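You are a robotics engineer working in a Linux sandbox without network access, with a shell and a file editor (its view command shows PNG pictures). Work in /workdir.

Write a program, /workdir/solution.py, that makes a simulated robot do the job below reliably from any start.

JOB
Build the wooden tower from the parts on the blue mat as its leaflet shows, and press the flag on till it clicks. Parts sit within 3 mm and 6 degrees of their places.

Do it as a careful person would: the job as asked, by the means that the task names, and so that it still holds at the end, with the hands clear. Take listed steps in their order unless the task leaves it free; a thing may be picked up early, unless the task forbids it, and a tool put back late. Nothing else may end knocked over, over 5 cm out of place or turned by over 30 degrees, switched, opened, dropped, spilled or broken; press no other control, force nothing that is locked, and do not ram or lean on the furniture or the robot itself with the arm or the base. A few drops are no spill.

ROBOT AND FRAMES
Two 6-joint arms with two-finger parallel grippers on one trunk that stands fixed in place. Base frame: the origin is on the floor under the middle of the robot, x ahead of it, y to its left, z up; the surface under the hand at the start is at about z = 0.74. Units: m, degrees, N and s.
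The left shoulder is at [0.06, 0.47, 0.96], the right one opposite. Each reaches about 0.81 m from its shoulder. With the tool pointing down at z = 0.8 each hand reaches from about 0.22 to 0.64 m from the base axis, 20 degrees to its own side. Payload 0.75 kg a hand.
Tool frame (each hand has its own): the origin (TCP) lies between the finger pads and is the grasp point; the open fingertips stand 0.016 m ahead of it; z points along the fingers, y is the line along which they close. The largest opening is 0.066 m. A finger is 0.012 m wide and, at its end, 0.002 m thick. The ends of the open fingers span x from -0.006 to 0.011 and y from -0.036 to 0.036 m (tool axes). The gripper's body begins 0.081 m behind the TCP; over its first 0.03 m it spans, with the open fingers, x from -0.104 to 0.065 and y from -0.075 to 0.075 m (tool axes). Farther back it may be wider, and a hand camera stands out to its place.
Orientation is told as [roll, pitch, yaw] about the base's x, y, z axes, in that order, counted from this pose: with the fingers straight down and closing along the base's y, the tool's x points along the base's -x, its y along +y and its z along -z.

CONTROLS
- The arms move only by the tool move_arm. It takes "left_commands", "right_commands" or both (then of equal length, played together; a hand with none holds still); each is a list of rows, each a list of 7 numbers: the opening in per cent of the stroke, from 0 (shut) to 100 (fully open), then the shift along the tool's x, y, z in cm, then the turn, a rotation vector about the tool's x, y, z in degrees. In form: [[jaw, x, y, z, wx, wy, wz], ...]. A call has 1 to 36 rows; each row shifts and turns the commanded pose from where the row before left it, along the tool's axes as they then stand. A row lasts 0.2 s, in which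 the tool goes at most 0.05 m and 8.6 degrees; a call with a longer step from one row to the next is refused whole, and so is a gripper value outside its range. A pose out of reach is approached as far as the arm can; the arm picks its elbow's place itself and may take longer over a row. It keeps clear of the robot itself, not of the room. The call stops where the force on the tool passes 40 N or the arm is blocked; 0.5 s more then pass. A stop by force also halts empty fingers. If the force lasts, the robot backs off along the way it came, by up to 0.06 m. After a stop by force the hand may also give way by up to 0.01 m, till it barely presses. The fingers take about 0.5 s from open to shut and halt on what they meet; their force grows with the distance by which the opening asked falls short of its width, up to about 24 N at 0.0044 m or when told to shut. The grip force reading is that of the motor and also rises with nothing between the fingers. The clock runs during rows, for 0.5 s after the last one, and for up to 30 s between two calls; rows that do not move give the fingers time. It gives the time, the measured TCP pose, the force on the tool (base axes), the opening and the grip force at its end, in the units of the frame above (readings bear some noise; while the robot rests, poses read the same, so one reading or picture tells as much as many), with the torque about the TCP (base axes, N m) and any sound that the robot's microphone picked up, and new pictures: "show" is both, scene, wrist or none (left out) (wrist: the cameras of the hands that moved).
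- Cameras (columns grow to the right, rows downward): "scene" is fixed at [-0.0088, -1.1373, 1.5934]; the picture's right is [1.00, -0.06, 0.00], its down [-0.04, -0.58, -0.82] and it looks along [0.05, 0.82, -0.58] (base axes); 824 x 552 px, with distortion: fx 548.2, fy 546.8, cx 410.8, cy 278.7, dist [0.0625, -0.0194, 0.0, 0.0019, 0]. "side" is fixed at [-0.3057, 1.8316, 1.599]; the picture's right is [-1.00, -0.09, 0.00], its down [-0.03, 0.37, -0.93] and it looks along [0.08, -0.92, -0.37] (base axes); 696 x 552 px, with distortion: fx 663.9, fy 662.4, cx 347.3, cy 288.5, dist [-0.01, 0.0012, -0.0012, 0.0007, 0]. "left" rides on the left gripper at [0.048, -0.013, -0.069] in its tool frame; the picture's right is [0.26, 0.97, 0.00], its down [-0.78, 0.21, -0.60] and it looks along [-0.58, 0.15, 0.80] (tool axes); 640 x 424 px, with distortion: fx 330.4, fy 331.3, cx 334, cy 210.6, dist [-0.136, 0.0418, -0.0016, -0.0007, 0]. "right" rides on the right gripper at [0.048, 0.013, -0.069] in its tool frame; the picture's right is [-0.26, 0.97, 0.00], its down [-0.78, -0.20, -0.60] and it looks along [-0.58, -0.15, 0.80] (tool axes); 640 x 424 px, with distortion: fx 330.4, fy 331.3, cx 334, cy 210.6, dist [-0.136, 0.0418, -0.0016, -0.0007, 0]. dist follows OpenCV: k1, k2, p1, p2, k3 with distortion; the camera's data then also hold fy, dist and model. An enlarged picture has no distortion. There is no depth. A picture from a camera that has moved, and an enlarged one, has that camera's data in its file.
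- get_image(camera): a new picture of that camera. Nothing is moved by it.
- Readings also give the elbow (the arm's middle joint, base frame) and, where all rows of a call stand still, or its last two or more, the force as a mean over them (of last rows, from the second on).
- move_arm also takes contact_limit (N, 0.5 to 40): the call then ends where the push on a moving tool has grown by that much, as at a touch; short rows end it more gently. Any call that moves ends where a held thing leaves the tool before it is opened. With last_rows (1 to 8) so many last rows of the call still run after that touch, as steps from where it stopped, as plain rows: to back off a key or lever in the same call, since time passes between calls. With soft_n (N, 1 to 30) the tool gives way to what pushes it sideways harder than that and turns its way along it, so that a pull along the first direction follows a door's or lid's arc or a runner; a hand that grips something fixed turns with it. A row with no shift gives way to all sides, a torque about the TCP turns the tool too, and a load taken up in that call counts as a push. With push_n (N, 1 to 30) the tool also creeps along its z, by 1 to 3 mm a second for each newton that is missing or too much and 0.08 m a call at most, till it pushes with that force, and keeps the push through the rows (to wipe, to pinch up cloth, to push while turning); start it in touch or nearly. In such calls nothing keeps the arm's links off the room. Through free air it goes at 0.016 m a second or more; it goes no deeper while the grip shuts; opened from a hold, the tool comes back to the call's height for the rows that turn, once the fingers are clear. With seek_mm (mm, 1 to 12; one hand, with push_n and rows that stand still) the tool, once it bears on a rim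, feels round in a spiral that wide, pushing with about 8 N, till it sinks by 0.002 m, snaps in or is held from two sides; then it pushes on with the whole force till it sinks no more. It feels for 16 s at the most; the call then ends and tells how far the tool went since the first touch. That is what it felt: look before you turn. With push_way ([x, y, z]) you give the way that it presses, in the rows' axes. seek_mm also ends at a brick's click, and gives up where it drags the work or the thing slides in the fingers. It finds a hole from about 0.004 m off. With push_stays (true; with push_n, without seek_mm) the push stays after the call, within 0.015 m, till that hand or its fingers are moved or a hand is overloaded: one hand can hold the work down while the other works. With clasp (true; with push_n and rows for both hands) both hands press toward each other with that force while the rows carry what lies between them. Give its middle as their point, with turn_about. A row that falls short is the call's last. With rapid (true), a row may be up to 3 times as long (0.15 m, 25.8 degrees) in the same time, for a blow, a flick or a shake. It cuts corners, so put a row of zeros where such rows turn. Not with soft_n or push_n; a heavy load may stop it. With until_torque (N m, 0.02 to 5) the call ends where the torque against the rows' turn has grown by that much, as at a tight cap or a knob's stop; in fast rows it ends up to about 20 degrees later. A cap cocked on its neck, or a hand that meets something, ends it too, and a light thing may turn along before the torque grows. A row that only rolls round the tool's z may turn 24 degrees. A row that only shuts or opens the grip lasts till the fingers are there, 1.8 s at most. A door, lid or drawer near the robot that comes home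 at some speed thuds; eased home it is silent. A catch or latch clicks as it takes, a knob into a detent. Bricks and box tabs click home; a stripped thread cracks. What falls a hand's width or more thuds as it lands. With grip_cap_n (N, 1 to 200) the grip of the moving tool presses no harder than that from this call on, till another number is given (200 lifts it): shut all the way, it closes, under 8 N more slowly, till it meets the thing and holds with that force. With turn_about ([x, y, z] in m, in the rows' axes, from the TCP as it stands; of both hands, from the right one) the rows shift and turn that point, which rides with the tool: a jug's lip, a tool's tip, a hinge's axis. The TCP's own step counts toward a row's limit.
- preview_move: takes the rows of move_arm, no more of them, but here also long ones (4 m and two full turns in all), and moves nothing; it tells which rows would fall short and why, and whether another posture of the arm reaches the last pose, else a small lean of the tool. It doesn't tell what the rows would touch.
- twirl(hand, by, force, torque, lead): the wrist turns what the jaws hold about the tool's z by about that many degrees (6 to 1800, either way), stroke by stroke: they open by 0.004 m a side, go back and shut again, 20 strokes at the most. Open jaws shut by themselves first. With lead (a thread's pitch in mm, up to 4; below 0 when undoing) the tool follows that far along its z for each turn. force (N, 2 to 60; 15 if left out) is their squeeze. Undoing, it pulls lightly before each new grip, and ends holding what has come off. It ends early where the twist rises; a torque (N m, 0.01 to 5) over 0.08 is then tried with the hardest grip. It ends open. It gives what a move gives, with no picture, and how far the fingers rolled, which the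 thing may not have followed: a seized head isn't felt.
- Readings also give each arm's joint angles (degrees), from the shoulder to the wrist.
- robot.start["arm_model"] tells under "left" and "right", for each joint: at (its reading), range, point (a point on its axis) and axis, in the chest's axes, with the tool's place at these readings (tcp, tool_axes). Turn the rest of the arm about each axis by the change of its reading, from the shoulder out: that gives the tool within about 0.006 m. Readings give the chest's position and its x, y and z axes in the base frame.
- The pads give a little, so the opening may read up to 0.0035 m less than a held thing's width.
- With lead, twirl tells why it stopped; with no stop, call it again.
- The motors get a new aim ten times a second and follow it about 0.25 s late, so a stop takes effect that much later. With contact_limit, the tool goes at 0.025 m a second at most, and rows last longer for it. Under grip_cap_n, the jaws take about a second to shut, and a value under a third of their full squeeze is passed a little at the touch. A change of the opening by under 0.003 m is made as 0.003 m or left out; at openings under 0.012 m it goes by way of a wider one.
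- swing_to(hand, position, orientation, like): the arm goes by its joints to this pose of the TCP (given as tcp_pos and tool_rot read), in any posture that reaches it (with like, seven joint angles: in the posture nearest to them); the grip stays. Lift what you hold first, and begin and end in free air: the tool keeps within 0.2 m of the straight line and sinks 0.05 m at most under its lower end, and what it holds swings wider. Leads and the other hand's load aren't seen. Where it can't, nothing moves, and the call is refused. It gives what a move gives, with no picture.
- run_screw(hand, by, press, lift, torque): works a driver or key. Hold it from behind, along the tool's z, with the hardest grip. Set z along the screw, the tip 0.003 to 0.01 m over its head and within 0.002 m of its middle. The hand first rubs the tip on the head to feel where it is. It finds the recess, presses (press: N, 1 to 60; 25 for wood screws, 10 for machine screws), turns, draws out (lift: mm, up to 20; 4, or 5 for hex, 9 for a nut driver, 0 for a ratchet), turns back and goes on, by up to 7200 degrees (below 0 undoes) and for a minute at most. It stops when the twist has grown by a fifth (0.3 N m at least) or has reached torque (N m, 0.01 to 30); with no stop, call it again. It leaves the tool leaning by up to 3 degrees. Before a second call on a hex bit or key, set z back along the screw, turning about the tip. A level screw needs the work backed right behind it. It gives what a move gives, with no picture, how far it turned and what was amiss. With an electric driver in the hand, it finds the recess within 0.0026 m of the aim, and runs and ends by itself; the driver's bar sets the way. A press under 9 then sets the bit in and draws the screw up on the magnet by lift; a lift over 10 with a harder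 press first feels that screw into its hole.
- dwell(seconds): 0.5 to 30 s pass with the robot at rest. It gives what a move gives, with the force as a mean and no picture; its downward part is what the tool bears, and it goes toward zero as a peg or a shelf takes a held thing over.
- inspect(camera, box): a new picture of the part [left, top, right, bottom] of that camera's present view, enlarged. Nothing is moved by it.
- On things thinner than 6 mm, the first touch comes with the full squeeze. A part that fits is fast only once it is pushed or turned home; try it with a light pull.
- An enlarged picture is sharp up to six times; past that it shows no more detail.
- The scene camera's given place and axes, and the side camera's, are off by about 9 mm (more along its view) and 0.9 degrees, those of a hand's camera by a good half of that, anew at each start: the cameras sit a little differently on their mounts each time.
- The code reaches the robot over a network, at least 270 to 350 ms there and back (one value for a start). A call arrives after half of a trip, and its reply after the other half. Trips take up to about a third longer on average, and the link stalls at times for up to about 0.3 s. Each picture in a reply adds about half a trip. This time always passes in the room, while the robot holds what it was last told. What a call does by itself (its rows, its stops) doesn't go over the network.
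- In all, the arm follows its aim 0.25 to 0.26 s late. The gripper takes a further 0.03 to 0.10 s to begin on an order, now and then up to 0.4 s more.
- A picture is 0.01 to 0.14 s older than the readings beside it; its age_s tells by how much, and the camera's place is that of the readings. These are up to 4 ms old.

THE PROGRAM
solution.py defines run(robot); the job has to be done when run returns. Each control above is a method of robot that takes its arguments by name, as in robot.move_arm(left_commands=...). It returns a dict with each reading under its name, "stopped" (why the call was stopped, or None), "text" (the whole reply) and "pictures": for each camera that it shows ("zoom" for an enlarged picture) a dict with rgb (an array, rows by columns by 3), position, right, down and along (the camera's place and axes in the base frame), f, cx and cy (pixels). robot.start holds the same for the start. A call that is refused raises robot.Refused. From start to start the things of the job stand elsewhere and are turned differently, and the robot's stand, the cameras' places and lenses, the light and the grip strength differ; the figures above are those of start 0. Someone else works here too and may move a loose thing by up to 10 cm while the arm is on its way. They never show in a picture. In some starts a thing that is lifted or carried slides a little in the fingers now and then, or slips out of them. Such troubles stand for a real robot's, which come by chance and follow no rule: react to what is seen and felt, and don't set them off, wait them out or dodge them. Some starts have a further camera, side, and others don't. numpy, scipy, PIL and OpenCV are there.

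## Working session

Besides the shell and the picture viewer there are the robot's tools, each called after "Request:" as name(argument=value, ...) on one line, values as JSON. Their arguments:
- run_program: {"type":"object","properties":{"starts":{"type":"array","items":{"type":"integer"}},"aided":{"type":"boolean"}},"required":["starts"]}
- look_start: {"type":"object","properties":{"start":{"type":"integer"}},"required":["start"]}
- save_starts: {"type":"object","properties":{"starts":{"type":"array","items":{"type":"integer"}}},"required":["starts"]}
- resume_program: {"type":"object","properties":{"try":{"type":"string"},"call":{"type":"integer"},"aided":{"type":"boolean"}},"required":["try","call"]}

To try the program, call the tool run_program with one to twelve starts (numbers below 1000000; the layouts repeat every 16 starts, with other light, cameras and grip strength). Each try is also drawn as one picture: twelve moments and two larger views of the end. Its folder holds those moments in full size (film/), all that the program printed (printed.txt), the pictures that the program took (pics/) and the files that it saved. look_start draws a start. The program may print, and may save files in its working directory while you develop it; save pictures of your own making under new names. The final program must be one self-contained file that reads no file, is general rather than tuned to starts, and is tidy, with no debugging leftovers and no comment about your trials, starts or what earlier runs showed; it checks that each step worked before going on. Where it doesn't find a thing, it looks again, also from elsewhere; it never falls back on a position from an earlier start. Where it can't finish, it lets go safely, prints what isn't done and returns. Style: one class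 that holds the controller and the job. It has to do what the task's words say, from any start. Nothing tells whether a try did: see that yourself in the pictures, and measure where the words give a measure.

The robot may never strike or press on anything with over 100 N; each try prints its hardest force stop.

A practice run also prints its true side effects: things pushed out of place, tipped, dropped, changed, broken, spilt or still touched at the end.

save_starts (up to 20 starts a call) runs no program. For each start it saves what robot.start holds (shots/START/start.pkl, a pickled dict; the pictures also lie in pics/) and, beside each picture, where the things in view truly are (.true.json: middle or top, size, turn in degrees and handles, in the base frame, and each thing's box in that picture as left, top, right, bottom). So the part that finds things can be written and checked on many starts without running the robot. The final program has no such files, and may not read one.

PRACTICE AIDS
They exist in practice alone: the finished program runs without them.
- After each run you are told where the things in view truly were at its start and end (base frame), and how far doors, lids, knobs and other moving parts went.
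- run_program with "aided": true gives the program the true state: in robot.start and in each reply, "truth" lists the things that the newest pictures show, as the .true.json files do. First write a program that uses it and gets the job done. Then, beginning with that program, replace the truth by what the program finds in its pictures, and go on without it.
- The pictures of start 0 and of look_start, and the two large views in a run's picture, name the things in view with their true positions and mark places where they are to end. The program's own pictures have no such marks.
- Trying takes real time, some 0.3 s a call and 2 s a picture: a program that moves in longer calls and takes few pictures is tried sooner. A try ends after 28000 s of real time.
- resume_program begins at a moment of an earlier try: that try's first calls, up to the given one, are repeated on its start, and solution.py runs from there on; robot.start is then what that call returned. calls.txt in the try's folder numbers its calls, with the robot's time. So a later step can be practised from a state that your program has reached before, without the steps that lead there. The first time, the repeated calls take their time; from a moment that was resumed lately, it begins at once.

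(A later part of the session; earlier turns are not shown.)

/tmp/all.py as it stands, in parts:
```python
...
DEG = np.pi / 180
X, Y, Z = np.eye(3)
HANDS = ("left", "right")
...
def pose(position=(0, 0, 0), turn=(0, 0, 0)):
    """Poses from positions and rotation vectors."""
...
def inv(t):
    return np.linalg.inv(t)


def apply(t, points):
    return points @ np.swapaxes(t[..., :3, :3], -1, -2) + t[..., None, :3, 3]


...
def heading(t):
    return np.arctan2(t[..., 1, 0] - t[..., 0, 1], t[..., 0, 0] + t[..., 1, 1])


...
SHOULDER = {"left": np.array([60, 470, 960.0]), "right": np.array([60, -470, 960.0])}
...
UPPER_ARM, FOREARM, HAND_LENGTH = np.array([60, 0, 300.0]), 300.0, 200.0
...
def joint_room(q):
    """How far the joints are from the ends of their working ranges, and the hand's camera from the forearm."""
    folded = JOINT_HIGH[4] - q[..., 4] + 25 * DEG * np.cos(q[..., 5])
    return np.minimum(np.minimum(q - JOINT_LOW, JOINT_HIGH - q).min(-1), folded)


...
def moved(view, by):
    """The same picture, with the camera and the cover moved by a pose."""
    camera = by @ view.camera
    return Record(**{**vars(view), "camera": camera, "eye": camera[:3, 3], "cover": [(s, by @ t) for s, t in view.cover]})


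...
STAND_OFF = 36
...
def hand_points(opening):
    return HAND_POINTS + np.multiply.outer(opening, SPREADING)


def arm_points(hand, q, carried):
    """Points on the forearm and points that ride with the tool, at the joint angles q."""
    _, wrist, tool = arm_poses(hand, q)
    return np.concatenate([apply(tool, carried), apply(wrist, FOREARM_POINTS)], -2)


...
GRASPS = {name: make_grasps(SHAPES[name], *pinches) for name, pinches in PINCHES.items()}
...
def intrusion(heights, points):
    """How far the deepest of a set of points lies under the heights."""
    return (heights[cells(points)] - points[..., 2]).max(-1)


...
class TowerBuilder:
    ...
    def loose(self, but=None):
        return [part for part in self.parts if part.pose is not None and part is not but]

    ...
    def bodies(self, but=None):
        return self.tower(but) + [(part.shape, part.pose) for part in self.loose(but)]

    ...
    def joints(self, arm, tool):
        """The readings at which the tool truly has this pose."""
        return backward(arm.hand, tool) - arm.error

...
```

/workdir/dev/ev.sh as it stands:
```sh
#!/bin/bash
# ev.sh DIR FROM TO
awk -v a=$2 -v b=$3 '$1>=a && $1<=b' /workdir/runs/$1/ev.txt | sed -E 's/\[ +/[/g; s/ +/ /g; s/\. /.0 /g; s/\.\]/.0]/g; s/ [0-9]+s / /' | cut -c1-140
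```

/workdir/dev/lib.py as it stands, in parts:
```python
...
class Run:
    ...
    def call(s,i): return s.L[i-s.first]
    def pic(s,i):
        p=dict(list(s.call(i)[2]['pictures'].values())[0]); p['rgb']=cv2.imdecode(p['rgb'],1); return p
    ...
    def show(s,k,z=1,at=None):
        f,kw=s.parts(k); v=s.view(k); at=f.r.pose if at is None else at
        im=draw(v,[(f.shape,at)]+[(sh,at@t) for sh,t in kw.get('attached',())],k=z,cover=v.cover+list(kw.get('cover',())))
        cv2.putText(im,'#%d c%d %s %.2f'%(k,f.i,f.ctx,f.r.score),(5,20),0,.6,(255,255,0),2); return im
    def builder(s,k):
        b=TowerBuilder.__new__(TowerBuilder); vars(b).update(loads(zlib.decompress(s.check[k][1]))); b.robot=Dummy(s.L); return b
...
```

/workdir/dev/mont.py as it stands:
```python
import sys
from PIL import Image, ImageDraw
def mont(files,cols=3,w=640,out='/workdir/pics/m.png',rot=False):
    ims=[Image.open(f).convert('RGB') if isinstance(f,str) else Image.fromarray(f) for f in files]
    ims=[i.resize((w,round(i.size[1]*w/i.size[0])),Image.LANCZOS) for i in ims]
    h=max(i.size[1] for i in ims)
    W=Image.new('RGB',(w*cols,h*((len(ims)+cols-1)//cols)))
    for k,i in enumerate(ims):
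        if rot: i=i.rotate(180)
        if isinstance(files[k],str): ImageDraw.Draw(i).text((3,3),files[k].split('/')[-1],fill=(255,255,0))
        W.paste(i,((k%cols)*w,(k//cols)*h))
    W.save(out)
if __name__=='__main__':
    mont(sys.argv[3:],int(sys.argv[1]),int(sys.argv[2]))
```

```bash
cd /workdir; cat > /tmp/a.py <<'E'
exec(open('/workdir/dev/lib.py').read())
R=Run('21.27')
for h,q0,path,aim,q,n in R.moves:
    if 545<=n<=580 and h=='right': print(n,len(path),'to',(path[-1]/DEG).round(1),'step',((path[-1]-q0)/DEG).round(1),'aim-',((aim-path[-1])/DEG).round(1),'got-',((q-path[-1])/DEG).round(1))
for k in (10,20,25,26):
    a=R.builder(k).arms['right']; print(k,a.bias/DEG,a.friction/DEG)
print(R.call(566)[2]['text'])
E
python3 /tmp/a.py | sed -E 's/\[ +/[/g; s/ +/ /g' | cut -c1-250
```

```text
545 54 to [64.5 28.8 106.2 -31.7 39.5 -90.8] step [12.9 -2.5 55.1 -42. -42.9 -237.3] aim- [-0. -0.1 -0.8 -0.3 0.5 0.5] got- [0.1 0.2 -0.5 -0.2 0.3 0.2]
547 3 to [63.3 32.8 104.4 -32.3 37.6 -90.9] step [-1.3 3.8 -1.4 -0.4 -2.2 -0.3] aim- [-0.2 -0.1 -2. -0.2 0.5 -0.2] got- [0.1 0.3 -0.8 -0.6 0.2 0.5]
548 3 to [62.8 34.6 103.9 -33.2 36.3 -90.3] step [-0.6 1.5 0.3 -0.2 -1.5 0.2] aim- [-0.2 -0.2 -0.7 -0.1 0.4 0.4] got- [0.2 0.2 -0.3 -0.9 0. 1.3]
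549 1 to [62.8 34.6 103.9 -33.2 36.3 -90.3] step [-0.2 -0.2 0.3 0.9 -0. -1.3] aim- [-0.3 -1.4 -0.6 -0. 0.4 -0.3] got- [0.1 0.2 -0.2 -0.9 0.2 1.2]
552 40 to [29.2 47.3 55.2 105. 80.6 31.4] step [-33.7 12.6 -48.5 139.1 44.1 120.9] aim- [-0.3 -0.5 -2.1 1.2 0.5 0.4] got- [-0.2 -0.5 -0.1 0.7 0.7 -0.5]
557 25 to [67.7 29.8 53.1 -22.8 100.2 -80.1] step [38.7 -17.2 -1.9 -128.6 18.9 -111. ] aim- [-0.1 -1.5 -0.7 -0.1 0.3 0.5] got- [-0.1 -0.1 0.6 -0. -0. 0.5]
559 6 to [64.7 54.1 11.1 -25. 115.3 -89.7] step [-2.9 24.4 -42.6 -2.2 15.2 -10. ] aim- [-0.2 -0.3 -1.4 -0.1 0.3 -0.4] got- [0.1 -5.2 10.5 0.7 -4.9 2.5]
560 4 to [64.7 54.9 11.1 -24.9 114.7 -89.4] step [-0.1 5.9 -10.5 -0.6 4.2 -2.2] aim- [-0.3 -0.2 -1.4 -0.2 0.4 -0.5] got- [0.1 -5.4 11.2 0.6 -5.3 2.4]
561 5 to [64.7 55.4 11.1 -24.8 114.1 -89.1] step [-0.1 6. -11.2 -0.5 4.8 -2.2] aim- [-0.3 -0.2 -1.5 -0.3 0.5 0.4] got- [0.1 -5.4 10.6 0.6 -4.9 2.8]
562 5 to [64.7 55.4 11.1 -24.8 114.1 -89.1] step [-0.1 5.4 -10.6 -0.6 4.9 -2.8] aim- [-0.3 -0.1 -1.6 -0.4 0.7 -0.6] got- [0. -4.6 9.5 0.5 -4.2 2.2]
563 5 to [64.7 55.4 11.1 -24.8 114.1 -89.1] step [-0. 4.6 -9.5 -0.5 4.2 -2.2] aim- [-0.1 -1.7 -1.6 -0.5 0.6 -0.7] got- [0. -5.1 9.6 0.4 -4.5 1.7]
564 5 to [64.7 55.4 11.1 -24.8 114.1 -89.1] step [-0. 5.1 -9.6 -0.4 4.5 -1.7] aim- [-0.3 0.1 -1.7 -0.6 0.7 0.2] got- [0. -4.7 9.9 0.3 -4.6 2.6]
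565 5 to [64.7 55.4 11.1 -24.8 114.1 -89.1] step [-0. 4.7 -9.9 -0.3 4.6 -2.6] aim- [-0.3 -1.6 -1.7 -0.7 0.9 -0.8] got- [0. -5.5 8.9 0. -3.7 1.9]
566 8 to [64.7 56.1 11.1 -24.7 113.5 -88.8] step [-0. 6.1 -8.9 0.1 3.1 -1.7] aim- [-0.3 0.2 -1.8 -0.7 0.9 0.1] got- [0. -2.9 6.7 -0.1 -2.8 2.1]
567 9 to [64.7 56.6 11.1 -24.6 113. -88.6] step [-0. 3.5 -6.7 0.2 2.3 -1.8] aim- [-0.1 0.2 -1.8 -0.7 0.9 -0.9] got- [-0. -3.4 8.3 0.1 -3.6 1.2]
569 4 to [64.7 55.7 11.1 -25.5 114.9 -89.9] step [-0. 2.5 -8.3 -0.9 5.4 -2.4] aim- [-0.1 -1.5 -1.8 -0.3 1. -0.9] got- [0. -5.2 10.6 0.6 -4.6 1.9]
570 11 to [66.4 43.1 29.5 -23.9 109.2 -85.2] step [1.6 -7.4 7.9 0.9 -1.1 2.8] aim- [-0.1 -1.4 -1.2 -0.7 0.9 0.1] got- [0. 0.3 -0.2 -0.7 0.5 0.1]
572 4 to [64.6 54.1 11.1 -25. 115.7 -89.7] step [-1.8 10.7 -18.3 -0.4 6. -4.6] aim- [-0.3 0.2 -1.8 -0.6 0.8 -0.9] got- [0.2 -4.2 9. 0.2 -3.7 1.6]
573 4 to [64.6 54.9 11.1 -24.9 115. -89.4] step [-0.2 4.9 -9. -0.1 3.1 -1.3] aim- [-0.3 0.3 -1.8 -0.6 0.9 0.1] got- [0.1 -3.2 8.4 0.3 -3.7 2.1]
574 6 to [64.6 55.4 11.1 -24.8 114.4 -89.1] step [-0.1 3.8 -8.4 -0.2 3.1 -1.8] aim- [-0.3 -1.6 -1.9 -0.6 1. -1. ] got- [0. -5.4 10.4 0.3 -4.7 1.3]
575 6 to [64.6 55.4 11.1 -24.8 114.4 -89.1] step [-0. 5.4 -10.4 -0.3 4.7 -1.3] aim- [-0.3 0.4 -2. -0.6 1.1 -0.1] got- [0. -3.9 9.8 0.4 -4.1 2.1]
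576 6 to [64.6 55.4 11.1 -24.8 114.4 -89.1] step [-0. 3.9 -9.8 -0.4 4.1 -2.1] aim- [-0.1 -1.4 -2. -0.7 1.2 -0.2] got- [0. -4.3 8.6 0.1 -3.8 1.8]
577 6 to [64.6 55.4 11.1 -24.8 114.4 -89.1] step [-0. 4.3 -8.6 -0.1 3.8 -1.8] aim- [-0.1 0.5 -2.1 -0.7 1.3 -0.3] got- [0. -4.5 10. 0.2 -4.1 2.2]
578 6 to [64.6 55.4 11.1 -24.8 114.4 -89.1] step [-0. 4.5 -10. -0.2 4.1 -2.2] aim- [-0.3 -1.3 -2.1 -0.7 1.4 -1.2] got- [0. -4.2 7.8 0.1 -2.8 1.1]
579 9 to [64.6 56.1 11.1 -24.7 113.9 -88.9] step [-0. 4.8 -7.8 -0. 2.3 -0.8] aim- [-0.1 0.6 -2.2 -0.7 1.5 -0.4] got- [0. -4.4 9.9 0.4 -3.7 1.9]
580 10 to [64.6 56.6 11.1 -24.6 113.4 -88.6] step [-0. 5. -9.9 -0.3 3.2 -1.7] aim- [-0.1 0.6 -2.2 -0.7 1.5 -0.4] got- [0. -3.7 10. 0.1 -3.9 2.1]
10 [0.04 0.05 -0.08 -0. -0.03 0.23] [0.21 0.22 0.14 0.03 0.16 0.21]
20 [0.09 0.14 -0.39 0.11 0.33 0.08] [0.17 0.26 0.12 0.05 0. 0.28]
25 [-0.02 0.36 -0.99 0.03 0.63 0.19] [0.18 0.23 0.43 0.03 0.08 0.33]
26 [-0.06 1.99 -2.65 -0.42 2. -1.62] [0.22 0.37 0.35 -0.4 -0.68 0.24]
time: 1355.6
left_tcp_pos: [0.3566, 0.4736, 1.0765]
left_tool_rot: [1.6, -0.4, 0.7]
left_wrist_force: [2.8, 0.0, 0.6]
left_ft_torque: [-0.01, -0.08, -0.06]
left_width: 0.0657
left_grip_force: 0.1
left_joint angles: [0.4, -12.1, 0.0, 100.1, -1.6, 91.6, 1.0]
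left_elbow: [0.0549, 0.47, 1.2659]
right_tcp_pos: [0.3649, -0.0079, 1.0065]
right_tool_rot: [-1.5, 23.3, 142.6]
right_wrist_force: [-4.7, -10.3, -1.5]
right_ft_torque: [0.08, -0.11, -0.04]
right_width: 0.0177
right_grip_force: 33.0
right_joint angles: [64.7, 53.2, 0.0, 17.8, -24.9, 110.7, -86.8]
right_elbow: [0.1781, -0.2211, 1.0919]
right joints allow a turn about the tool's z of: [260.0, -80.0]
chest position: [0.0, -0.0, 0.9601]
chest axes: [[1.0, 0.0, 0.0], [0.0, 1.0, 0.0], [0.0, 0.0, 1.0]]
```

```bash
cd /workdir; dev/ev.sh 021_start19 258 300 | cut -c1-125 | head -50; echo; dev/ev.sh 021_start31 222 240 | cut -c1-125
```

```text
258 #99 check search large leg sc 0.82 seen 0.88 [-0.4 0.0 -0.6 -0.1 0.1 -0.2]
259 mv miss [-0.8 0.4 0.8 -0.2 -0.0 0.2] F [-16.1, -9.4, 2.1] w 35.2
260 mv miss [0.3 1.1 0.2 -0.0 0.2 -0.0 ] F [-16.5, -11.1, 1.9] w 35.2
261 seat right large leg 
261 sight right large leg [49.0 -49.0 8.0] y90.0
263 #100 check_held search large leg sc 0.79 seen 0.58 [0.4 0.3 0.7 0.3 0.1 -0.1]
263 #101 check_held search large leg sc 0.79 seen 0.58 [0.4 0.3 0.8 0.3 0.1 -0.2]
263 #102 sight search base sc 0.80 seen 0.30 [1.5 0.9 -0.3 0.2 0.4 -0.0 ]
263 #103 sight search base sc 0.80 seen 0.29 [-0.1 0.1 0.1 -0.2 -0.2 -0.1]
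263 -> [423.9 -52.7 747.6] y89.1
263 insert right [423.9 -52.7 747.6] y89.1 6
264 mv miss [1.1 0.7 0.2 0.3 0.1 -0.0 ] F [6.9, 9.5, -4.2] w 23.6
265 mv miss [-0.7 0.2 0.3 0.2 0.3 0.1] F [1.3, 0.6, 2.3] w 23.6
266 mv miss [-0.4 0.7 0.6 0.2 0.2 0.1] F [2.1, 0.9, 2.8] w 23.6
267 mv miss [-0.7 0.2 -1.0 0.1 0.3 0.1] F [-0.1, -0.9, 2.7] w 23.6
268 mv miss [-0.2 0.6 0.1 0.3 0.2 -0.1] F [7.0, 7.1, -4.9] w 23.6
269 mv miss [-0.4 0.4 0.1 -0.1 -0.1 0.1] F [0.8, -1.7, -1.8] w 23.6
270 mv miss [0.5 -0.3 0.2 0.3 -0.2 0.1] F [0.5, 2.9, 3.0] w 23.6
271 mv miss [0.6 0.4 3.2 0.3 -0.2 -0.3] F [-7.9, -11.1, 6.0] w 23.6
271 -> True
272 #104 check_held search large leg sc 0.83 seen 0.60 [-0.2 -0.3 0.0 0.3 -0.5 0.4]
272 #105 check_held search large leg sc 0.83 seen 0.60 [-0.2 -0.3 0.0 0.3 -0.5 0.4]
272 release right
274 mv miss [0.2 0.8 2.2 0.4 -0.0 0.1] F [6.9, 8.3, -4.8] w 34.4
275 #106 check search large leg sc 0.81 seen 0.88 [0.4 0.2 0.2 0.0 -0.2 0.3]
275 CHECKPOINT 11 built 3
275 pick right large leg at [554.0 -29.0] tilt 33 effort 4.2
278 mv miss [1.0 -0.2 1.3 0.3 -0.3 -0.4] F [1.5, 0.7, 3.4] w 34.4
279 #107 check search large leg sc 0.12 seen 0.68 [-2.2 0.4 0.2 -0.2 -0.2 1.7]
279 RAISE RuntimeError('the large leg is not where it was')
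279 back_off
280 CHECKPOINT 12 built 3
280 find_missing
282 review right 
284 CHECKPOINT 13 built 3
284 Traceback (most recent call last):

222 mv miss [0.9 1.1 0.1 0.1 -0.2 -0.0 ] F [8.5, -12.5, -3.4] w 34.4
223 #110 check search large leg sc 0.81 seen 0.87 [-0.3 -0.1 -0.5 -0.2 -0.1 0.1]
223 CHECKPOINT 8 built 3
223 pick left large leg at [645.0 81.0] tilt 36 effort 4.7 ->stop
224 mv miss [2.1 -0.6 0.0 -0.1 -0.0 0.3] F [3.0, -0.5, 3.1] w 51.5
225 #111 check search large leg sc 0.80 seen 0.92 [1.6 -1.1 1.7 0.2 -0.2 0.0 ]
226 mv miss [0.4 -1.2 3.4 -0.1 0.0 0.2] F [-15.0, 9.8, 1.9] w 51.5
227 mv miss [1.1 -0.2 3.5 -0.1 0.0 0.1] F [-16.6, 10.9, 2.1] w 51.5
228 mv miss [1.5 -0.5 2.6 -0.1 -0.4 0.2] F [4.9, -2.1, 1.0] w 51.5
229 mv miss [-1.8 0.6 -5.7 0.6 0.6 -0.3] F [-11.4, 7.4, 2.7] w 51.5
230 mv miss [-0.7 0.8 -3.5 0.4 0.4 0.1] F [10.6, -5.7, -6.0] w 51.5
231 mv miss [-0.6 0.4 0.2 0.3 -0.2 -0.3] F [18.1, -14.1, -6.2] w 51.5
233 RAISE RuntimeError('the fingers have missed the large leg')
233 back_off
234 CHECKPOINT 9 built 3
234 pick left large leg at [646.0 80.0] tilt 36 effort 4.8 ->stop
235 mv miss [1.1 0.4 0.6 0.0 -0.2 -0.1] F [0.4, -1.2, 4.0] w 51.5
236 #112 check search large leg sc 0.11 seen 0.93 [-2.7 -1.4 1.0 -0.3 1.0 1.5]
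236 RAISE RuntimeError('the large leg is not where it was')
236 back_off
237 CHECKPOINT 10 built 3
237 find_missing
238 review left 
240 CHECKPOINT 11 built 3
240 Traceback (most recent call last):
```

```bash
cd /workdir; cat > /tmp/a.py <<'E'
exec(open('/workdir/dev/lib.py').read())
A=Run('21.19'); B=Run('21.31')
mont([A.show(107),A.pic(282)['rgb'] if A.call(282)[2]['pictures'] else A.pic(283)['rgb'],A.pic(284)['rgb'],B.show(111),B.show(112),B.pic(240)['rgb']],3,560)
for i in range(223,236):
    n,kw,r=B.call(i); print(i,n,r.get('left_tcp_pos'),r.get('left_tool_rot'),r.get('left_width'),r.get('left_joint angles'))
for R in (A,B):
  for p in R.builder(len(R.check)-1).loose():
    if p.name=='large leg': print(p.pose)
E
python3 /tmp/a.py; tail -22 runs/021_start19/ev.txt | head -8| cut -c1-200
```

```text
223 inspect None None None None
224 move_arm [0.6256, 0.0892, 0.8194] [-23.2, 28.0, 110.0] 0.0515 [35.2, 56.0, 0.0, 52.9, -7.5, 35.8, 155.7]
225 inspect None None None None
226 move_arm [0.6376, 0.081, 0.8049] [-23.4, 28.2, 109.8] 0.0515 [35.2, 61.4, 0.0, 45.1, -7.2, 37.9, 155.3]
227 move_arm [0.6445, 0.0786, 0.7952] [-23.5, 28.2, 109.8] 0.0515 [35.0, 64.8, 0.0, 40.2, -6.8, 39.4, 154.6]
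228 move_arm [0.6448, 0.0783, 0.7943] [-23.9, 28.4, 109.7] 0.0515 [35.1, 64.7, 0.0, 40.6, -7.4, 38.6, 155.2]
229 move_arm [0.6417, 0.0795, 0.7862] [-23.1, 27.4, 109.5] 0.0515 [35.1, 65.3, 0.0, 40.5, -6.8, 39.3, 154.2]
230 move_arm [0.6426, 0.0797, 0.7884] [-23.3, 27.7, 109.9] 0.0515 [35.1, 65.2, 0.0, 40.5, -7.1, 39.2, 154.8]
231 move_arm [0.6427, 0.0792, 0.792] [-23.8, 27.9, 109.3] 0.0515 [35.1, 64.5, 0.0, 41.4, -7.2, 38.5, 154.5]
232 move_arm [0.6431, 0.0786, 0.7965] [-23.7, 28.1, 109.3] 0.0 [35.1, 64.1, 0.0, 41.4, -7.0, 38.8, 154.5]
233 move_arm [0.644, 0.0781, 0.7977] [-24.1, 28.4, 109.1] 0.0515 [35.1, 64.0, 0.0, 41.4, -7.1, 38.3, 154.5]
234 move_arm [0.6328, 0.0846, 0.8133] [-24.2, 28.4, 109.2] 0.0515 [35.3, 58.5, 0.0, 49.4, -7.9, 35.9, 155.5]
235 move_arm [0.6258, 0.0893, 0.8215] [-23.9, 28.0, 109.3] 0.0515 [35.3, 55.6, 0.0, 53.3, -8.0, 35.4, 155.6]
[[  0.09  -0.17  -0.98 671.62]
 [  1.     0.01   0.09 -11.65]
 [ -0.    -0.99   0.17 751.19]
 [  0.     0.     0.     1.  ]]
[[ -0.95  -0.05  -0.31 679.91]
 [  0.31  -0.16  -0.94  74.01]
 [ -0.    -0.99   0.17 753.44]
 [  0.     0.     0.     1.  ]]
    self.build()
    ~~~~~~~~~~^^
  File "solution.py", line 1457, in build
    self.advance()
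    ~~~~~~~~~~~~^^
  File "solution.py", line 1562, in advance_
    CHECK.append((REC[0].n(),state(s))); ev('CHECKPOINT %d built %d'%(len(CHECK)-1,len(s.built()))); return _advance(s)
                                                                                                            ~~~~~~~~^^^
```

View /workdir/pics/m.png

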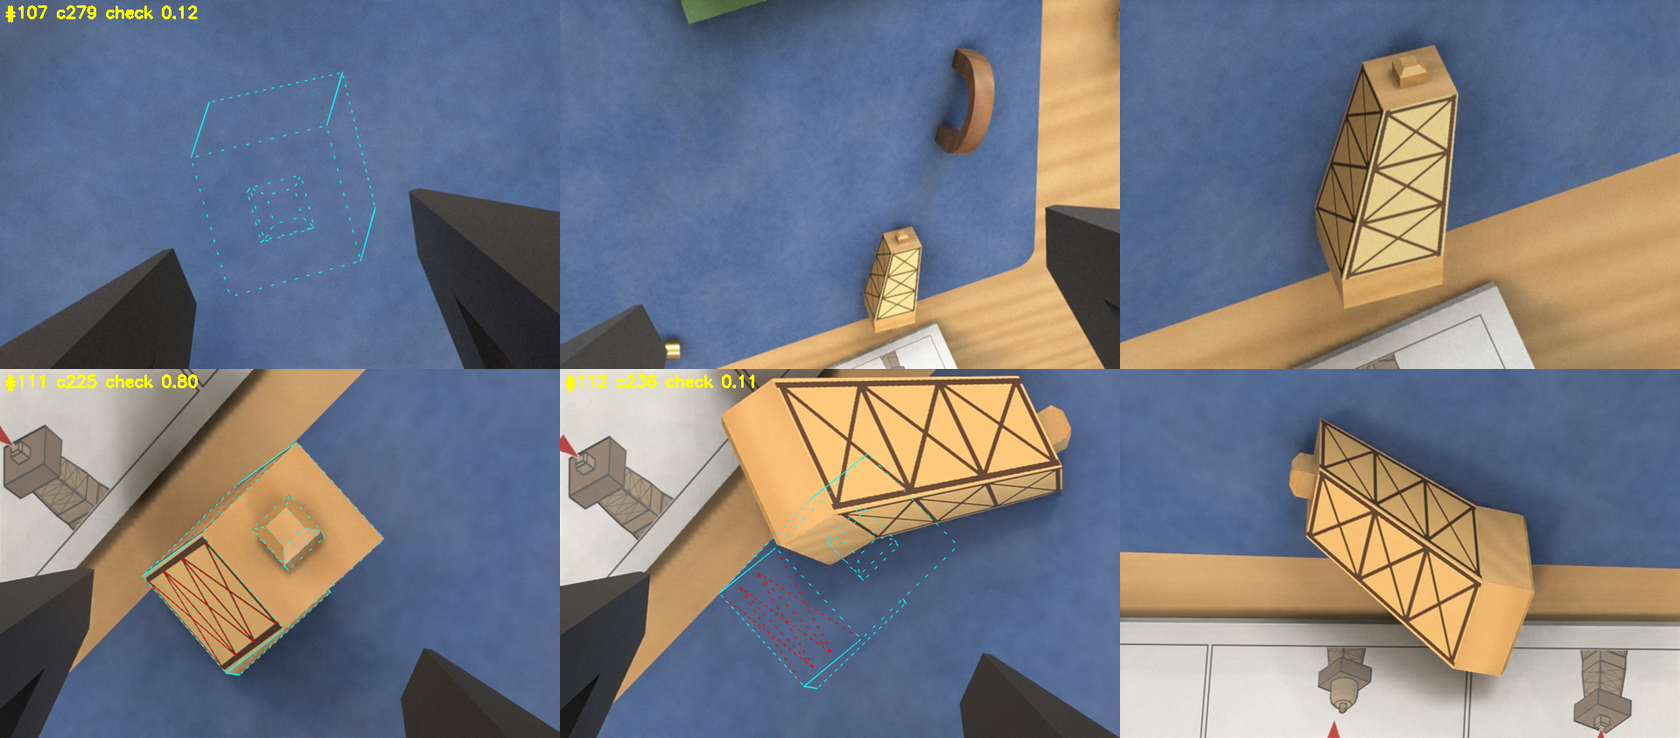

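```bash
cd /workdir; cat dev/smoke.py dev/world.py dev/t21.py; cat > /tmp/a.py <<'E'
exec(open('/workdir/dev/lib.py').read())
def why(b,part,G):
    room=b.room(part); tools=part.pose@G.tools
    tilt=np.arccos(np.clip(-tools[:,2,2],-1,1))
    for arm in b.arms.values():
        d=np.linalg.norm(apply(tools,-HAND_LENGTH*Z[None])[:,0]-SHOULDER[arm.hand],axis=1)
        ok=np.flatnonzero((tilt<80*DEG)&(d<605))
        for i in ok:
            T=tools[i]; q=b.joints(arm,np.array([T,T@pose(-STAND_OFF*Z),pose(40*Z)@T]))
            pts=arm_points(arm.hand,q[0]+arm.error,hand_points(G.openings[i]))
            dep=max(intrusion(room.hard,pts-back*T[:3,2]) for back in(0,12,24,36))
            print(arm.hand,i,'tilt %.0f d %.0f'%(tilt[i]/DEG,d[i]),(q[0]/DEG).round(),'slack',(joint_room(q)/DEG).round(),'dep %.0f'%dep)
B=Run('21.31'); b=B.builder(8)
p=[p for p in b.loose() if p.name=='large leg'][0]; print(p.pose[:3,3],heading(p.pose)/DEG,len(GRASPS['large leg'].tools))
why(b,p,GRASPS['large leg'])
E
python3 /tmp/a.py
```

```text
# smoke.py RUN CHECKPOINT: mock robot, vision stubbed; catches coding errors only
exec(open('/workdir/dev/lib.py').read())
R=Run(sys.argv[1]); b0=R.builder(int(sys.argv[2])); L0=R.L[0][2]
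for p in L0['pictures'].values(): p['rgb']=cv2.imdecode(p['rgb'],1)
class Mock:
    class Refused(Exception): pass
    start=L0; n=0
    def __init__(s): s.T={h:forward(h,a.aim) for h,a in b0.arms.items()}; s.w={h:66. for h in HANDS}
    def reading(s):
        r=dict(stopped=None,text='',pictures={})
        for h in HANDS:
            q=backward(h,s.T[h]); q=q-sag(h,q)-b.arms[h].bias; t=forward(h,q)
            r.update({h+'_tcp_pos':t[:3,3]/1e3,h+'_tool_rot':Rotation.from_matrix((t@POINTING_DOWN)[:3,:3]).as_euler('xyz',degrees=True),h+'_joint angles':np.insert(q*JOINT_SIGN[h]/DEG,2,0),h+'_width':s.w[h]/1e3,h+'_wrist_force':[0,0,0]})
        return r
    def move_arm(s,**k):
        s.n+=1
        for h in HANDS:
            for row in k.get(h+'_commands',[]):
                assert np.linalg.norm(row[1:4])<5 and np.linalg.norm(row[4:])<8.6 and 0<=row[0]<=100
                s.T[h]=s.T[h]@pose(np.array(row[1:4])*10,np.array(row[4:])*DEG); s.w[h]=row[0]*.661 if row[0] else W[0]
        r=s.reading()
        if sys._getframe(2).f_code.co_name=='press': r['heard']='snap'
        return r
    def inspect(s,camera,box): return {'pictures':{'zoom':{k:v for k,v in L0['pictures'][camera].items() if k!='dist'}}}
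    def get_image(s,camera): return {'pictures':L0['pictures']}
def search(view,shape,guess,*a,**k): return Record(pose=guess,score=.8,seen=.8)
fit=search; W=[0]; _pick=TowerBuilder.pick
def pick(s,p): W[0]=p.width; print(p.part.name,end=', ',flush=True); _pick(s,p)
TowerBuilder.pick=pick; TowerBuilder.prepare=lambda s:0
m=Mock(); b=TowerBuilder(m); old={id(p):p for p in b0.parts}
for k,v in vars(b0).items():
    if k!='robot' and k not in('parts','arms','base'): setattr(b,k,v)
for x,y in zip([b.base,*b.parts,*b.arms.values()],[b0.base,*b0.parts,*b0.arms.values()]): vars(x).update(vars(y))
for a in b.arms.values(): a.friction*=0
b.work(); print(m.n)
exec(open('/workdir/dev/lib.py').read())
def world(s):
    d=sorted(glob.glob('/workdir/runs/01[89]_start%d'%s))[0]; base,arms,parts,blue,DBG=pickle.load(open(d+'/world.pkl','rb'))
    b=TowerBuilder(Dummy(load(d)[:1])); b.base.pose=base; b.blue=np.unpackbits(blue).reshape(800,1400)>0
    for h,a in b.arms.items(): vars(a).update(vars(arms[h])); a.lens=make_view(b.robot.start['pictures'][h],a.mount)
    for p,(n,t,sc) in zip(b.parts,parts): p.pose=t
    extra={3:[(360,120,44)],4:[(754,269,-132)],12:[(579,417,28),(424,-140,0)],8:[(255,-130,20)],10:[(663,-137,14)]}
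    for p,(x,y,a) in zip(b.missing(),extra.get(s,[])): p.pose=pose([x,y,TABLE],a*DEG*Z)@RESTS[p.name][1 if p.name=='flag' else 0]
    b.map_mat(); return b
exec(open('/workdir/dev/world.py').read())
T=TowerBuilder; OUT=[]
def pick(s,p):
    arm,part=p.arm,p.part; arm.in_hand=inv(p.grasp); arm.held=part; arm.opening=p.width; t=part.pose@p.grasp; OUT.extend(['ROUGH']*int(p.opening>p.width+11)); arm.q=s.joints(arm,t)
    OUT.append('%s%s:%s%d'%(part.name[0],part.name.split()[-1][0],arm.hand[0].upper(),np.degrees(np.arccos(-t[2,2].clip(-1,1)))))
    if part is not s.base: part.pose=None
def set_down(s,arm,goal): arm.held.pose=goal; arm.held=None; OUT[-1]+='>(%d,%d)'%tuple(goal[:2,3])
def seat(s,arm,step,seats):
    part=arm.held; c=s.effort(s.room(part),s.base.pose@seats@inv(arm.in_hand),np.full(len(seats),arm.opening+10))[HANDS.index(arm.hand)]
    part.seat=seats[c.argmin()]; arm.held=None
def stroke(s,arm,tool,*a,**k): arm.q=s.joints(arm,tool)
def release(s,arm): arm.held.pose=s.tool(arm)@arm.in_hand; arm.held=None
_plan=T.plan
def plan(s,*a,**k):
    p=_plan(s,*a,**k)
    if p.effort>7: OUT.append('[%.0f]'%p.effort)
    return p
T.pick,T.set_down,T.seat,T.stroke,T.release,T.find_hole,T.plan=pick,set_down,seat,stroke,release,lambda s,a:0,plan
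for s in map(int,sys.argv[1:]):
    b=world(s); OUT.clear(); t0=time.time()
    try:
        while len(b.built())<20 and len(OUT)<70: b.advance()
    except LookupError as e: OUT.append('FAIL %s'%e)
    print(s,b.site[:2,3],sum(':' in o for o in OUT),'%.0fs'%(time.time()-t0),' '.join(OUT),flush=True)
[662.25  83.97 740.02] 178.45710861385257 110
left 15 tilt 62 d 592 [-47.  74.  36.  71.  50. 110.] slack [-4.  4.  1.] dep 15
left 19 tilt 71 d 579 [-47.  73.  46.  91.  48.  90.] slack [-3.  4.  3.] dep 38
left 36 tilt 54 d 603 [-23.  78.  22. -51.  57. 101.] slack [-8.  3. -3.] dep -32
left 39 tilt 45 d 604 [-26.  76.  20. -37.  57.  89.] slack [-7.  6. -6.] dep -33
left 71 tilt 45 d 604 [-25.  76.  22. -37.  56. -89.] slack [-6.  6. -4.] dep -32
left 74 tilt 54 d 604 [-23.  79.  21. -51.  57. -79.] slack [-9.  3. -3.] dep -6
left 88 tilt 71 d 581 [-47.  73.  45.  90.  48. -88.] slack [-3.  4.  3.] dep 11
left 92 tilt 62 d 595 [-47.  75.  33.  69.  51. -68.] slack [-5.  4.  1.] dep -9
```

```bash
cd /workdir; cat > /tmp/a.py <<'E'
exec(open('/workdir/dev/lib.py').read())
A=Run('21.19')
for i in (275,278,279,282):
    t=A.call(i)[2].get('truth'); print(i,A.call(i)[0],len(t or []), str(t)[:700])
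E
python3 /tmp/a.py; grep -h "pick .*stop" runs/021*/ev.txt | awk '{$1=$2=""; print}' | sort -k8 -n | tail -20; cat dev/t16.py | head -20
```

```text
275 inspect 16 [{'name': 'tower base', 'centre': [0.372, -0.009, 0.747], 'size': [0.15, 0.15, 0.014], 'yaw': -92.0, 'tilt': 0, 'foot_top_z': [0.74, 0.754]}, {'name': 'large tower leg', 'centre': [0.415, -0.054, 0.781], 'size': [0.042, 0.042, 0.066], 'yaw': -92.0, 'tilt': 0, 'foot_top_z': [0.748, 0.814]}, {'name': 'large tower leg', 'centre': [0.33, 0.036, 0.781], 'size': [0.042, 0.042, 0.066], 'yaw': 88.0, 'tilt': 0, 'foot_top_z': [0.748, 0.814]}, {'name': 'large tower leg', 'centre': [0.637, -0.012, 0.756], 'size': [0.042, 0.042, 0.066], 'yaw': -96.0, 'tilt': 80, 'foot_top_z': [0.73, 0.782]}, {'name': 'large tower leg', 'centre': [0.327, -0.052, 0.781], 'size': [0.042, 0.042, 0.066], 'yaw': 178.0, 'tilt':
278 move_arm 16 [{'name': 'tower base', 'centre': [0.372, -0.009, 0.747], 'size': [0.15, 0.15, 0.014], 'yaw': -92.0, 'tilt': 0, 'foot_top_z': [0.74, 0.754]}, {'name': 'large tower leg', 'centre': [0.415, -0.054, 0.781], 'size': [0.042, 0.042, 0.066], 'yaw': -92.0, 'tilt': 0, 'foot_top_z': [0.748, 0.814]}, {'name': 'large tower leg', 'centre': [0.33, 0.036, 0.781], 'size': [0.042, 0.042, 0.066], 'yaw': 88.0, 'tilt': 0, 'foot_top_z': [0.748, 0.814]}, {'name': 'large tower leg', 'centre': [0.637, -0.012, 0.756], 'size': [0.042, 0.042, 0.066], 'yaw': -96.0, 'tilt': 80, 'foot_top_z': [0.73, 0.782]}, {'name': 'large tower leg', 'centre': [0.327, -0.052, 0.781], 'size': [0.042, 0.042, 0.066], 'yaw': 178.0, 'tilt':
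279 inspect 16 [{'name': 'tower base', 'centre': [0.372, -0.009, 0.747], 'size': [0.15, 0.15, 0.014], 'yaw': -92.0, 'tilt': 0, 'foot_top_z': [0.74, 0.754]}, {'name': 'large tower leg', 'centre': [0.415, -0.054, 0.781], 'size': [0.042, 0.042, 0.066], 'yaw': -92.0, 'tilt': 0, 'foot_top_z': [0.748, 0.814]}, {'name': 'large tower leg', 'centre': [0.33, 0.036, 0.781], 'size': [0.042, 0.042, 0.066], 'yaw': 88.0, 'tilt': 0, 'foot_top_z': [0.748, 0.814]}, {'name': 'large tower leg', 'centre': [0.637, -0.012, 0.756], 'size': [0.042, 0.042, 0.066], 'yaw': -96.0, 'tilt': 80, 'foot_top_z': [0.73, 0.782]}, {'name': 'large tower leg', 'centre': [0.327, -0.052, 0.781], 'size': [0.042, 0.042, 0.066], 'yaw': 178.0, 'tilt':
282 move_arm 16 [{'name': 'tower base', 'centre': [0.372, -0.009, 0.747], 'size': [0.15, 0.15, 0.014], 'yaw': -92.0, 'tilt': 0, 'foot_top_z': [0.74, 0.754]}, {'name': 'large tower leg', 'centre': [0.415, -0.054, 0.781], 'size': [0.042, 0.042, 0.066], 'yaw': -92.0, 'tilt': 0, 'foot_top_z': [0.748, 0.814]}, {'name': 'large tower leg', 'centre': [0.33, 0.036, 0.781], 'size': [0.042, 0.042, 0.066], 'yaw': 88.0, 'tilt': 0, 'foot_top_z': [0.748, 0.814]}, {'name': 'large tower leg', 'centre': [0.637, -0.012, 0.756], 'size': [0.042, 0.042, 0.066], 'yaw': -96.0, 'tilt': 80, 'foot_top_z': [0.73, 0.782]}, {'name': 'large tower leg', 'centre': [0.327, -0.052, 0.781], 'size': [0.042, 0.042, 0.066], 'yaw': 178.0, 'tilt':
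  pick left large leg at [645. 81.] tilt 36 effort 4.7 ->stop
  pick left large leg at [646. 80.] tilt 36 effort 4.8 ->stop
  pick right dome at [ 383. -251.] tilt 13 effort 1.0 ->stop
  pick right middle shaft at [500. -43.] tilt 6 effort 14.8 ->stop
exec(open('/workdir/dev/lib.py').read())
NAMES={'tower base':'base','large tower leg':'large leg','tower arch':'arch','large tower deck':'large deck','small tower leg':'small leg','small tower deck':'small deck','wide tower shaft':'wide shaft'}
def truth(s):
    th={}
    for f in glob.glob('/workdir/shots/%d/pics/*.true.json'%(s%16)):
        for t in json.load(open(f))['things']: th[(t['name'],tuple(t['centre']))]=t
    return [(NAMES[t['name']],np.array(t['centre'])*1000,t['yaw']) for t in th.values()]
def top(base,parts,blue,k=.6):
    im=np.zeros((800,1400,3),'u1'); im[blue]=(40,60,140)
    h=height_map([(SHAPES['base'],base)]+[(SHAPES[n],p) for n,p,_ in parts if p is not None],TABLE,0); im[h>TABLE]=np.outer(100+2*(h[h>TABLE]-TABLE),[1,.8,.4]).astype('u1')
    im=np.ascontiguousarray(im[120:700,250:1250][::-1,::-1])
    for n,p,sc in parts:
        if p is not None: cv2.putText(im,n[0]+n.split()[-1][0]+'%d'%(sc*100),(int(1249-700-p[1,3])+12,int(699+100-p[0,3])),0,.6,(255,255,255),2)
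    return cv2.resize(im,None,fx=k,fy=k,interpolation=cv2.INTER_AREA)
if __name__=='__main__':
  ims=[]
  for d in sys.argv[1:]:
    s=int(d.split('start')[1]); base,arms,parts,blue,DBG=pickle.load(open(d+'/world.pkl','rb')); blue=np.unpackbits(blue).reshape(800,1400)>0
    T=truth(s); err=[]
    for n,p,sc in parts+[('base',base,1)]:
```

```bash
cd /workdir; cat > dev/moved.py <<'E'
# moved.py RUN.START : true changes of listed things that the hand was not working on
exec(open('/workdir/dev/lib.py').read())
def timeline(R):
    known=[]; out=[]; prev=None
    for i,(n,kw,r) in enumerate(R.L):
        T=r.get('truth')
        if not T or T==prev: continue
        cur=[(t['name'].replace('tower ',''),np.array(t['centre'])*1000,t['yaw'],t['tilt']) for t in T]
        if prev is not None:
            old=[(t['name'].replace('tower ',''),np.array(t['centre'])*1000,t['yaw'],t['tilt']) for t in prev]
            for c in cur:
                same=[o for o in old+known if o[0]==c[0]]
                if same and not any(np.linalg.norm(o[1]-c[1])<3.5 and abs(o[3]-c[3])<4 for o in same):
                    gone=[o for o in old if o[0]==c[0] and not any(k[0]==o[0] and np.linalg.norm(o[1]-k[1])<3.5 and abs(o[3]-k[3])<4 for k in cur)]
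                    g=min(gone,key=lambda o:np.linalg.norm(o[1]-c[1])) if gone else None
                    out.append((i+R.first,c,g))
        known=[k for k in known if not any(k[0]==c[0] and np.linalg.norm(k[1]-c[1])<3.5 for c in cur)][-30:]+cur if 0 else cur
        prev=T
    return out
if __name__=='__main__':
  for a in sys.argv[1:]:
    R=Run(a); print('==',a)
    last={}
    for i,c,g in timeline(R):
        tc=[np.array(r[h+'_tcp_pos'])*1000 for h in HANDS for r in [next(x[2] for x in R.L[:i-R.first+1][::-1] if 'left_tcp_pos' in x[2])]]
        near=min(np.linalg.norm(t-c[1]) for t in tc)
        if g is not None and (near>62 or c[0]!='base' and c[3]>25): print(i,c[0],g[1].round(),'y%d t%d'%g[2:],'->',c[1].round(),'y%d t%d'%c[2:],'hand %d'%near)
E
python3 dev/moved.py 21.19 21.17 21.24 21.29 21.30 21.31| sed -E 's/\[ +/[/g; s/ +/ /g; s/\. / /g; s/\.\]/]/g' | head -90
```

```text
== 21.19
125 large leg [566 -39 773] y-57 t0 -> [637 -12 756] y-96 t80 hand 154
208 base [484 -170 747] y-92 t0 -> [372 -9 747] y-92 t0 hand 79
239 large leg [608 57 773] y-4 t0 -> [482 22 851] y-131 t41 hand 26
== 21.17
140 base [559 -19 747] y-164 t0 -> [473 -14 747] y-174 t0 hand 93
141 base [473 -14 747] y-174 t0 -> [376 -3 747] y179 t0 hand 93
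151 large leg [497 248 773] y-177 t1 -> [562 304 756] y-110 t80 hand 164
151 arch [653 314 762] y77 t0 -> [689 319 746] y70 t90 hand 252
151 arch [653 314 762] y77 t0 -> [678 300 753] y-91 t68 hand 234
== 21.24
117 arch [427 87 762] y109 t1 -> [415 -10 845] y24 t44 hand 28
118 arch [415 -10 845] y24 t44 -> [343 -132 843] y-155 t44 hand 31
149 base [517 -91 747] y-94 t0 -> [419 16 747] y-92 t0 hand 88
173 large leg [583 120 773] y5 t0 -> [572 29 773] y13 t0 hand 148
266 large leg [463 -29 781] y-91 t0 -> [463 -26 782] y-91 t6 hand 63
314 large leg [377 66 782] y89 t4 -> [379 63 781] y89 t2 hand 66
== 21.29
153 base [565 -6 747] y-84 t0 -> [388 19 747] y-91 t0 hand 94
333 large deck [589 -232 746] y8 t0 -> [571 -233 746] y-4 t0 hand 120
373 small leg [321 242 766] y100 t1 -> [360 133 885] y-31 t26 hand 18
== 21.30
152 base [587 -16 747] y-87 t0 -> [484 -13 747] y-90 t0 hand 94
153 base [484 -13 747] y-90 t0 -> [372 -3 747] y-91 t0 hand 96
301 large leg [327 -49 781] y179 t0 -> [327 -51 782] y179 t4 hand 63
346 large deck [619 -196 746] y173 t0 -> [676 -195 746] y169 t0 hand 92
== 21.31
148 base [549 -47 747] y-86 t0 -> [376 -6 747] y-92 t0 hand 92
232 large leg [656 79 773] y-2 t0 -> [665 42 756] y-18 t80 hand 58
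```

```bash
cd /workdir; dev/ev.sh 021_start19 108 128 | cut -c1-125; cat > dev/clear.py <<'E'
# clear.py RUN.START [limit]: deepest intrusion of hand+held into known bodies along each commanded path
exec(open('/workdir/dev/lib.py').read())
def depth(bodies,pts):
    best=(-99,None)
    for s,t in bodies:
        l=apply(inv(t),pts); l=l[np.linalg.norm(l-s.centre,axis=1)<s.radius+15]
        if len(l):
            d=max(-(l@p[:,:3].T+p[:,3]).max(1).min() for p in s.planes)
            if d>best[0]: best=(d,SHID[id(s)],t[:3,3].round())
    return best
if __name__=='__main__':
  R=Run(sys.argv[1]); lo,hi=int(sys.argv[2]),int(sys.argv[3])
  for h,q0,path,aim,q,n in R.moves:
    if lo<=n<=hi:
        k=max(k for k,c in enumerate(R.check) if c[0]<n); b=R.builder(k); arm=b.arms[h]
        P=np.r_[[q0],path]; P=np.concatenate([np.linspace(a,c,4)[:-1] for a,c in zip(P,P[1:])])
        w=R.call(n)[2][h+'_width']*1000
        ds=[(depth(b.bodies(),arm_points(h,qq+arm.error,hand_points(w))),j) for j,qq in enumerate(P)]
        print(n,h,len(path),max(ds,key=lambda d:d[0][0]),len(P))
E
python3 dev/clear.py 21.19 108 125 | cut -c1-150
```

```text
108 CHECKPOINT 0 built 0
108 pick left arch at [444.0 74.0] tilt 10 effort 1.5
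109 mv miss [-0.7 1.1 -1.2 -0.0 0.2 0.0 ] F [0.2, 1.0, -4.5] w 66.0
110 mv miss [0.2 -1.7 1.9 -0.0 0.0 -0.1] F [-9.7, 9.3, 0.9] w 21.2
111 #53 check search arch sc 0.82 seen 0.88 [-0.2 -1.1 -1.1 -0.1 -0.4 -0.3]
112 mv miss [-0.0 0.1 0.9 0.1 0.0 0.0 ] F [-9.5, 9.1, 1.6] w 21.2
113 mv miss [-0.4 0.2 0.8 0.2 -0.0 -0.2] F [-8.8, 9.7, 2.8] w 21.2
114 set_down left [530.0 60.0 740.0] y160.0
116 mv miss [1.9 -0.6 3.8 -0.3 -0.6 -0.1] F [1.3, -1.1, 3.3] w 11.2
117 #54 check_held search arch sc 0.79 seen 0.64 [-0.3 0.2 -0.4 0.4 0.4 0.1]
117 #55 check_held search arch sc 0.82 seen 0.63 [-1.2 0.3 0.5 0.9 2.4 0.4]
118 mv miss [0.5 -0.3 1.3 0.1 -0.2 -0.2] F [-15.0, 14.9, 1.3] w 11.2
119 mv miss [1.2 -1.1 2.5 -0.2 -0.2 0.3] F [-2.1, 1.4, 2.1] w 11.2
119 release left
121 mv miss [1.9 -0.2 1.0 -0.0 -0.2 0.2] F [16.8, -15.6, -3.0] w 22.0
122 #56 check search arch sc 0.83 seen 0.88 [-0.3 0.5 -1.6 0.3 -0.1 0.2]
122 CHECKPOINT 1 built 0
122 pick right arch at [500.0 -10.0] tilt 20 effort 2.4
124 mv miss [1.2 -0.4 0.5 -0.1 -0.0 0.4] F [7.8, 0.0, 1.7] w 22.0
125 mv miss [0.8 -0.4 1.0 0.3 -0.0 -0.1] F [-4.3, -2.2, 1.9] w 22.0
126 #57 check search arch sc 0.83 seen 0.78 [1.1 -0.7 1.2 0.0 -0.0 0.3]
127 mv miss [1.4 0.3 1.5 0.1 0.1 -0.0 ] F [-15.3, -14.9, 1.0] w 22.0
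128 mv miss [2.3 1.5 2.7 0.3 -0.2 -0.1] F [-4.7, -5.7, 1.0] w 22.0
109 right 7 ((-99, None), 0) 21
110 left 21 ((-99, None), 0) 63
112 left 3 ((np.float64(-6.2714436013557915), 'arch', array([443.,  68., 738.])), 8) 9
113 left 3 ((np.float64(-4.35693989922203), 'arch', array([443.,  68., 738.])), 2) 9
116 left 54 ((np.float64(0.7023358150789223), 'arch', array([443.,  68., 738.])), 0) 162
118 left 2 ((-99, None), 0) 6
119 left 4 ((np.float64(-26.5922867111249), 'large leg', array([536., 121., 738.])), 10) 12
121 left 4 ((np.float64(-22.62786192375762), 'large leg', array([536., 121., 738.])), 0) 12
124 left 28 ((np.float64(-21.319271837617723), 'arch', array([531.,  59., 739.])), 0) 84
125 right 24 ((-99, None), 0) 72
```

```bash
cd /workdir; dev/ev.sh 021_start17 141 240 | grep -v "mv miss" | cut -c1-125 | head -30;  cat > /tmp/a.py <<'E'
exec(open('/workdir/dev/lib.py').read())
A=Run('21.17')
ids=[i for i in range(151,240) if A.call(i)[0]=='inspect']
print(ids); print([(k,f.i,SHID[id(f.shape)],round(f.r.score,2),round(f.r.seen,2),f.r.pose[:3,3].round().tolist(),round(f.r.pose[2,2],2)) for k,f in enumerate(A.fits) if f.i>151][:40])
mont([A.pic(i)['rgb'] for i in ids[:12]],4,420)
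for i in (149,150,151,152): print(i,A.call(i)[2].get('left_tcp_pos'),A.call(i)[2].get('left_tool_rot'))
E
python3 /tmp/a.py
```

```text
141 release right
144 #55 check search base sc 0.84 seen 0.31 [1.9 -0.8 -0.4 -0.0 -0.2 -0.5]
144 CHECKPOINT 5 built 0
144 pick left large leg at [502.0 261.0] tilt 18 effort 1.3
147 #56 check search large leg sc 0.81 seen 0.89 [0.6 -1.3 0.2 -0.0 0.3 -0.5]
150 seat left large leg 
150 sight left large leg [-49.0 -49.0 8.0] y0.0
151 !! [] stopped in row 8 (left hand): the held thing left the tool; the commanded pose is now the measured one
151 RAISE RuntimeError('stopped in row 8 (left hand): the held thing left the tool; the commanded pose is now the measured on
151 back_off
152 CHECKPOINT 6 built 0
152 find_missing
153 review left 
154 #57 review search large leg sc 0.82 seen 0.98 [3.9 -1.8 2.3 -0.4 -0.2 0.1]
155 #58 review search arch sc 0.84 seen 0.75 [-0.0 -2.4 1.2 -0.3 0.2 -0.2]
157 review left 
158 #59 review search large leg sc 0.78 seen 0.98 [-1.9 1.6 0.1 0.2 -0.0 -0.3]
159 #60 review search arch sc 0.83 seen 0.94 [-1.9 0.8 1.8 0.1 0.2 0.1]
161 review left 
162 #61 review search large leg sc 0.83 seen 0.98 [2.2 -0.8 0.4 -0.2 -0.0 0.2]
239 RAISE LookupError('a large leg is nowhere to be seen')
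[154, 155, 156, 158, 159, 160, 162, 163, 165, 167, 169, 171, 173, 175, 177, 179, 181, 184, 186, 188, 190, 192, 194, 196, 198, 200, 203, 205, 206, 208, 210, 212, 214, 216, 218, 220, 223, 225, 227, 229, 231, 233, 235, 237, 239]
[(57, 154, 'large leg', np.float64(0.82), 0.98, [564.0, 221.0, 740.0], np.float64(1.0)), (58, 155, 'arch', np.float64(0.84), 0.75, [410.0, 249.0, 738.0], np.float64(1.0)), (59, 158, 'large leg', np.float64(0.78), 0.98, [563.0, 222.0, 740.0], np.float64(1.0)), (60, 159, 'arch', np.float64(0.83), 0.94, [409.0, 249.0, 739.0], np.float64(1.0)), (61, 162, 'large leg', np.float64(0.83), 0.98, [565.0, 222.0, 740.0], np.float64(1.0)), (62, 206, 'large leg', np.float64(0.31), 0.41, [439.0, 323.0, 767.0], np.float64(-0.45))]
149 [0.503, 0.2561, 0.7944] [-17.6, -0.5, 4.2]
150 [0.5032, 0.2559, 0.7944] [-17.6, -0.5, 4.0]
151 [0.5005, 0.2383, 0.8934] [-17.5, -0.7, 4.0]
152 [0.5025, 0.243, 0.9243] [-18.3, -2.2, 4.0]
```

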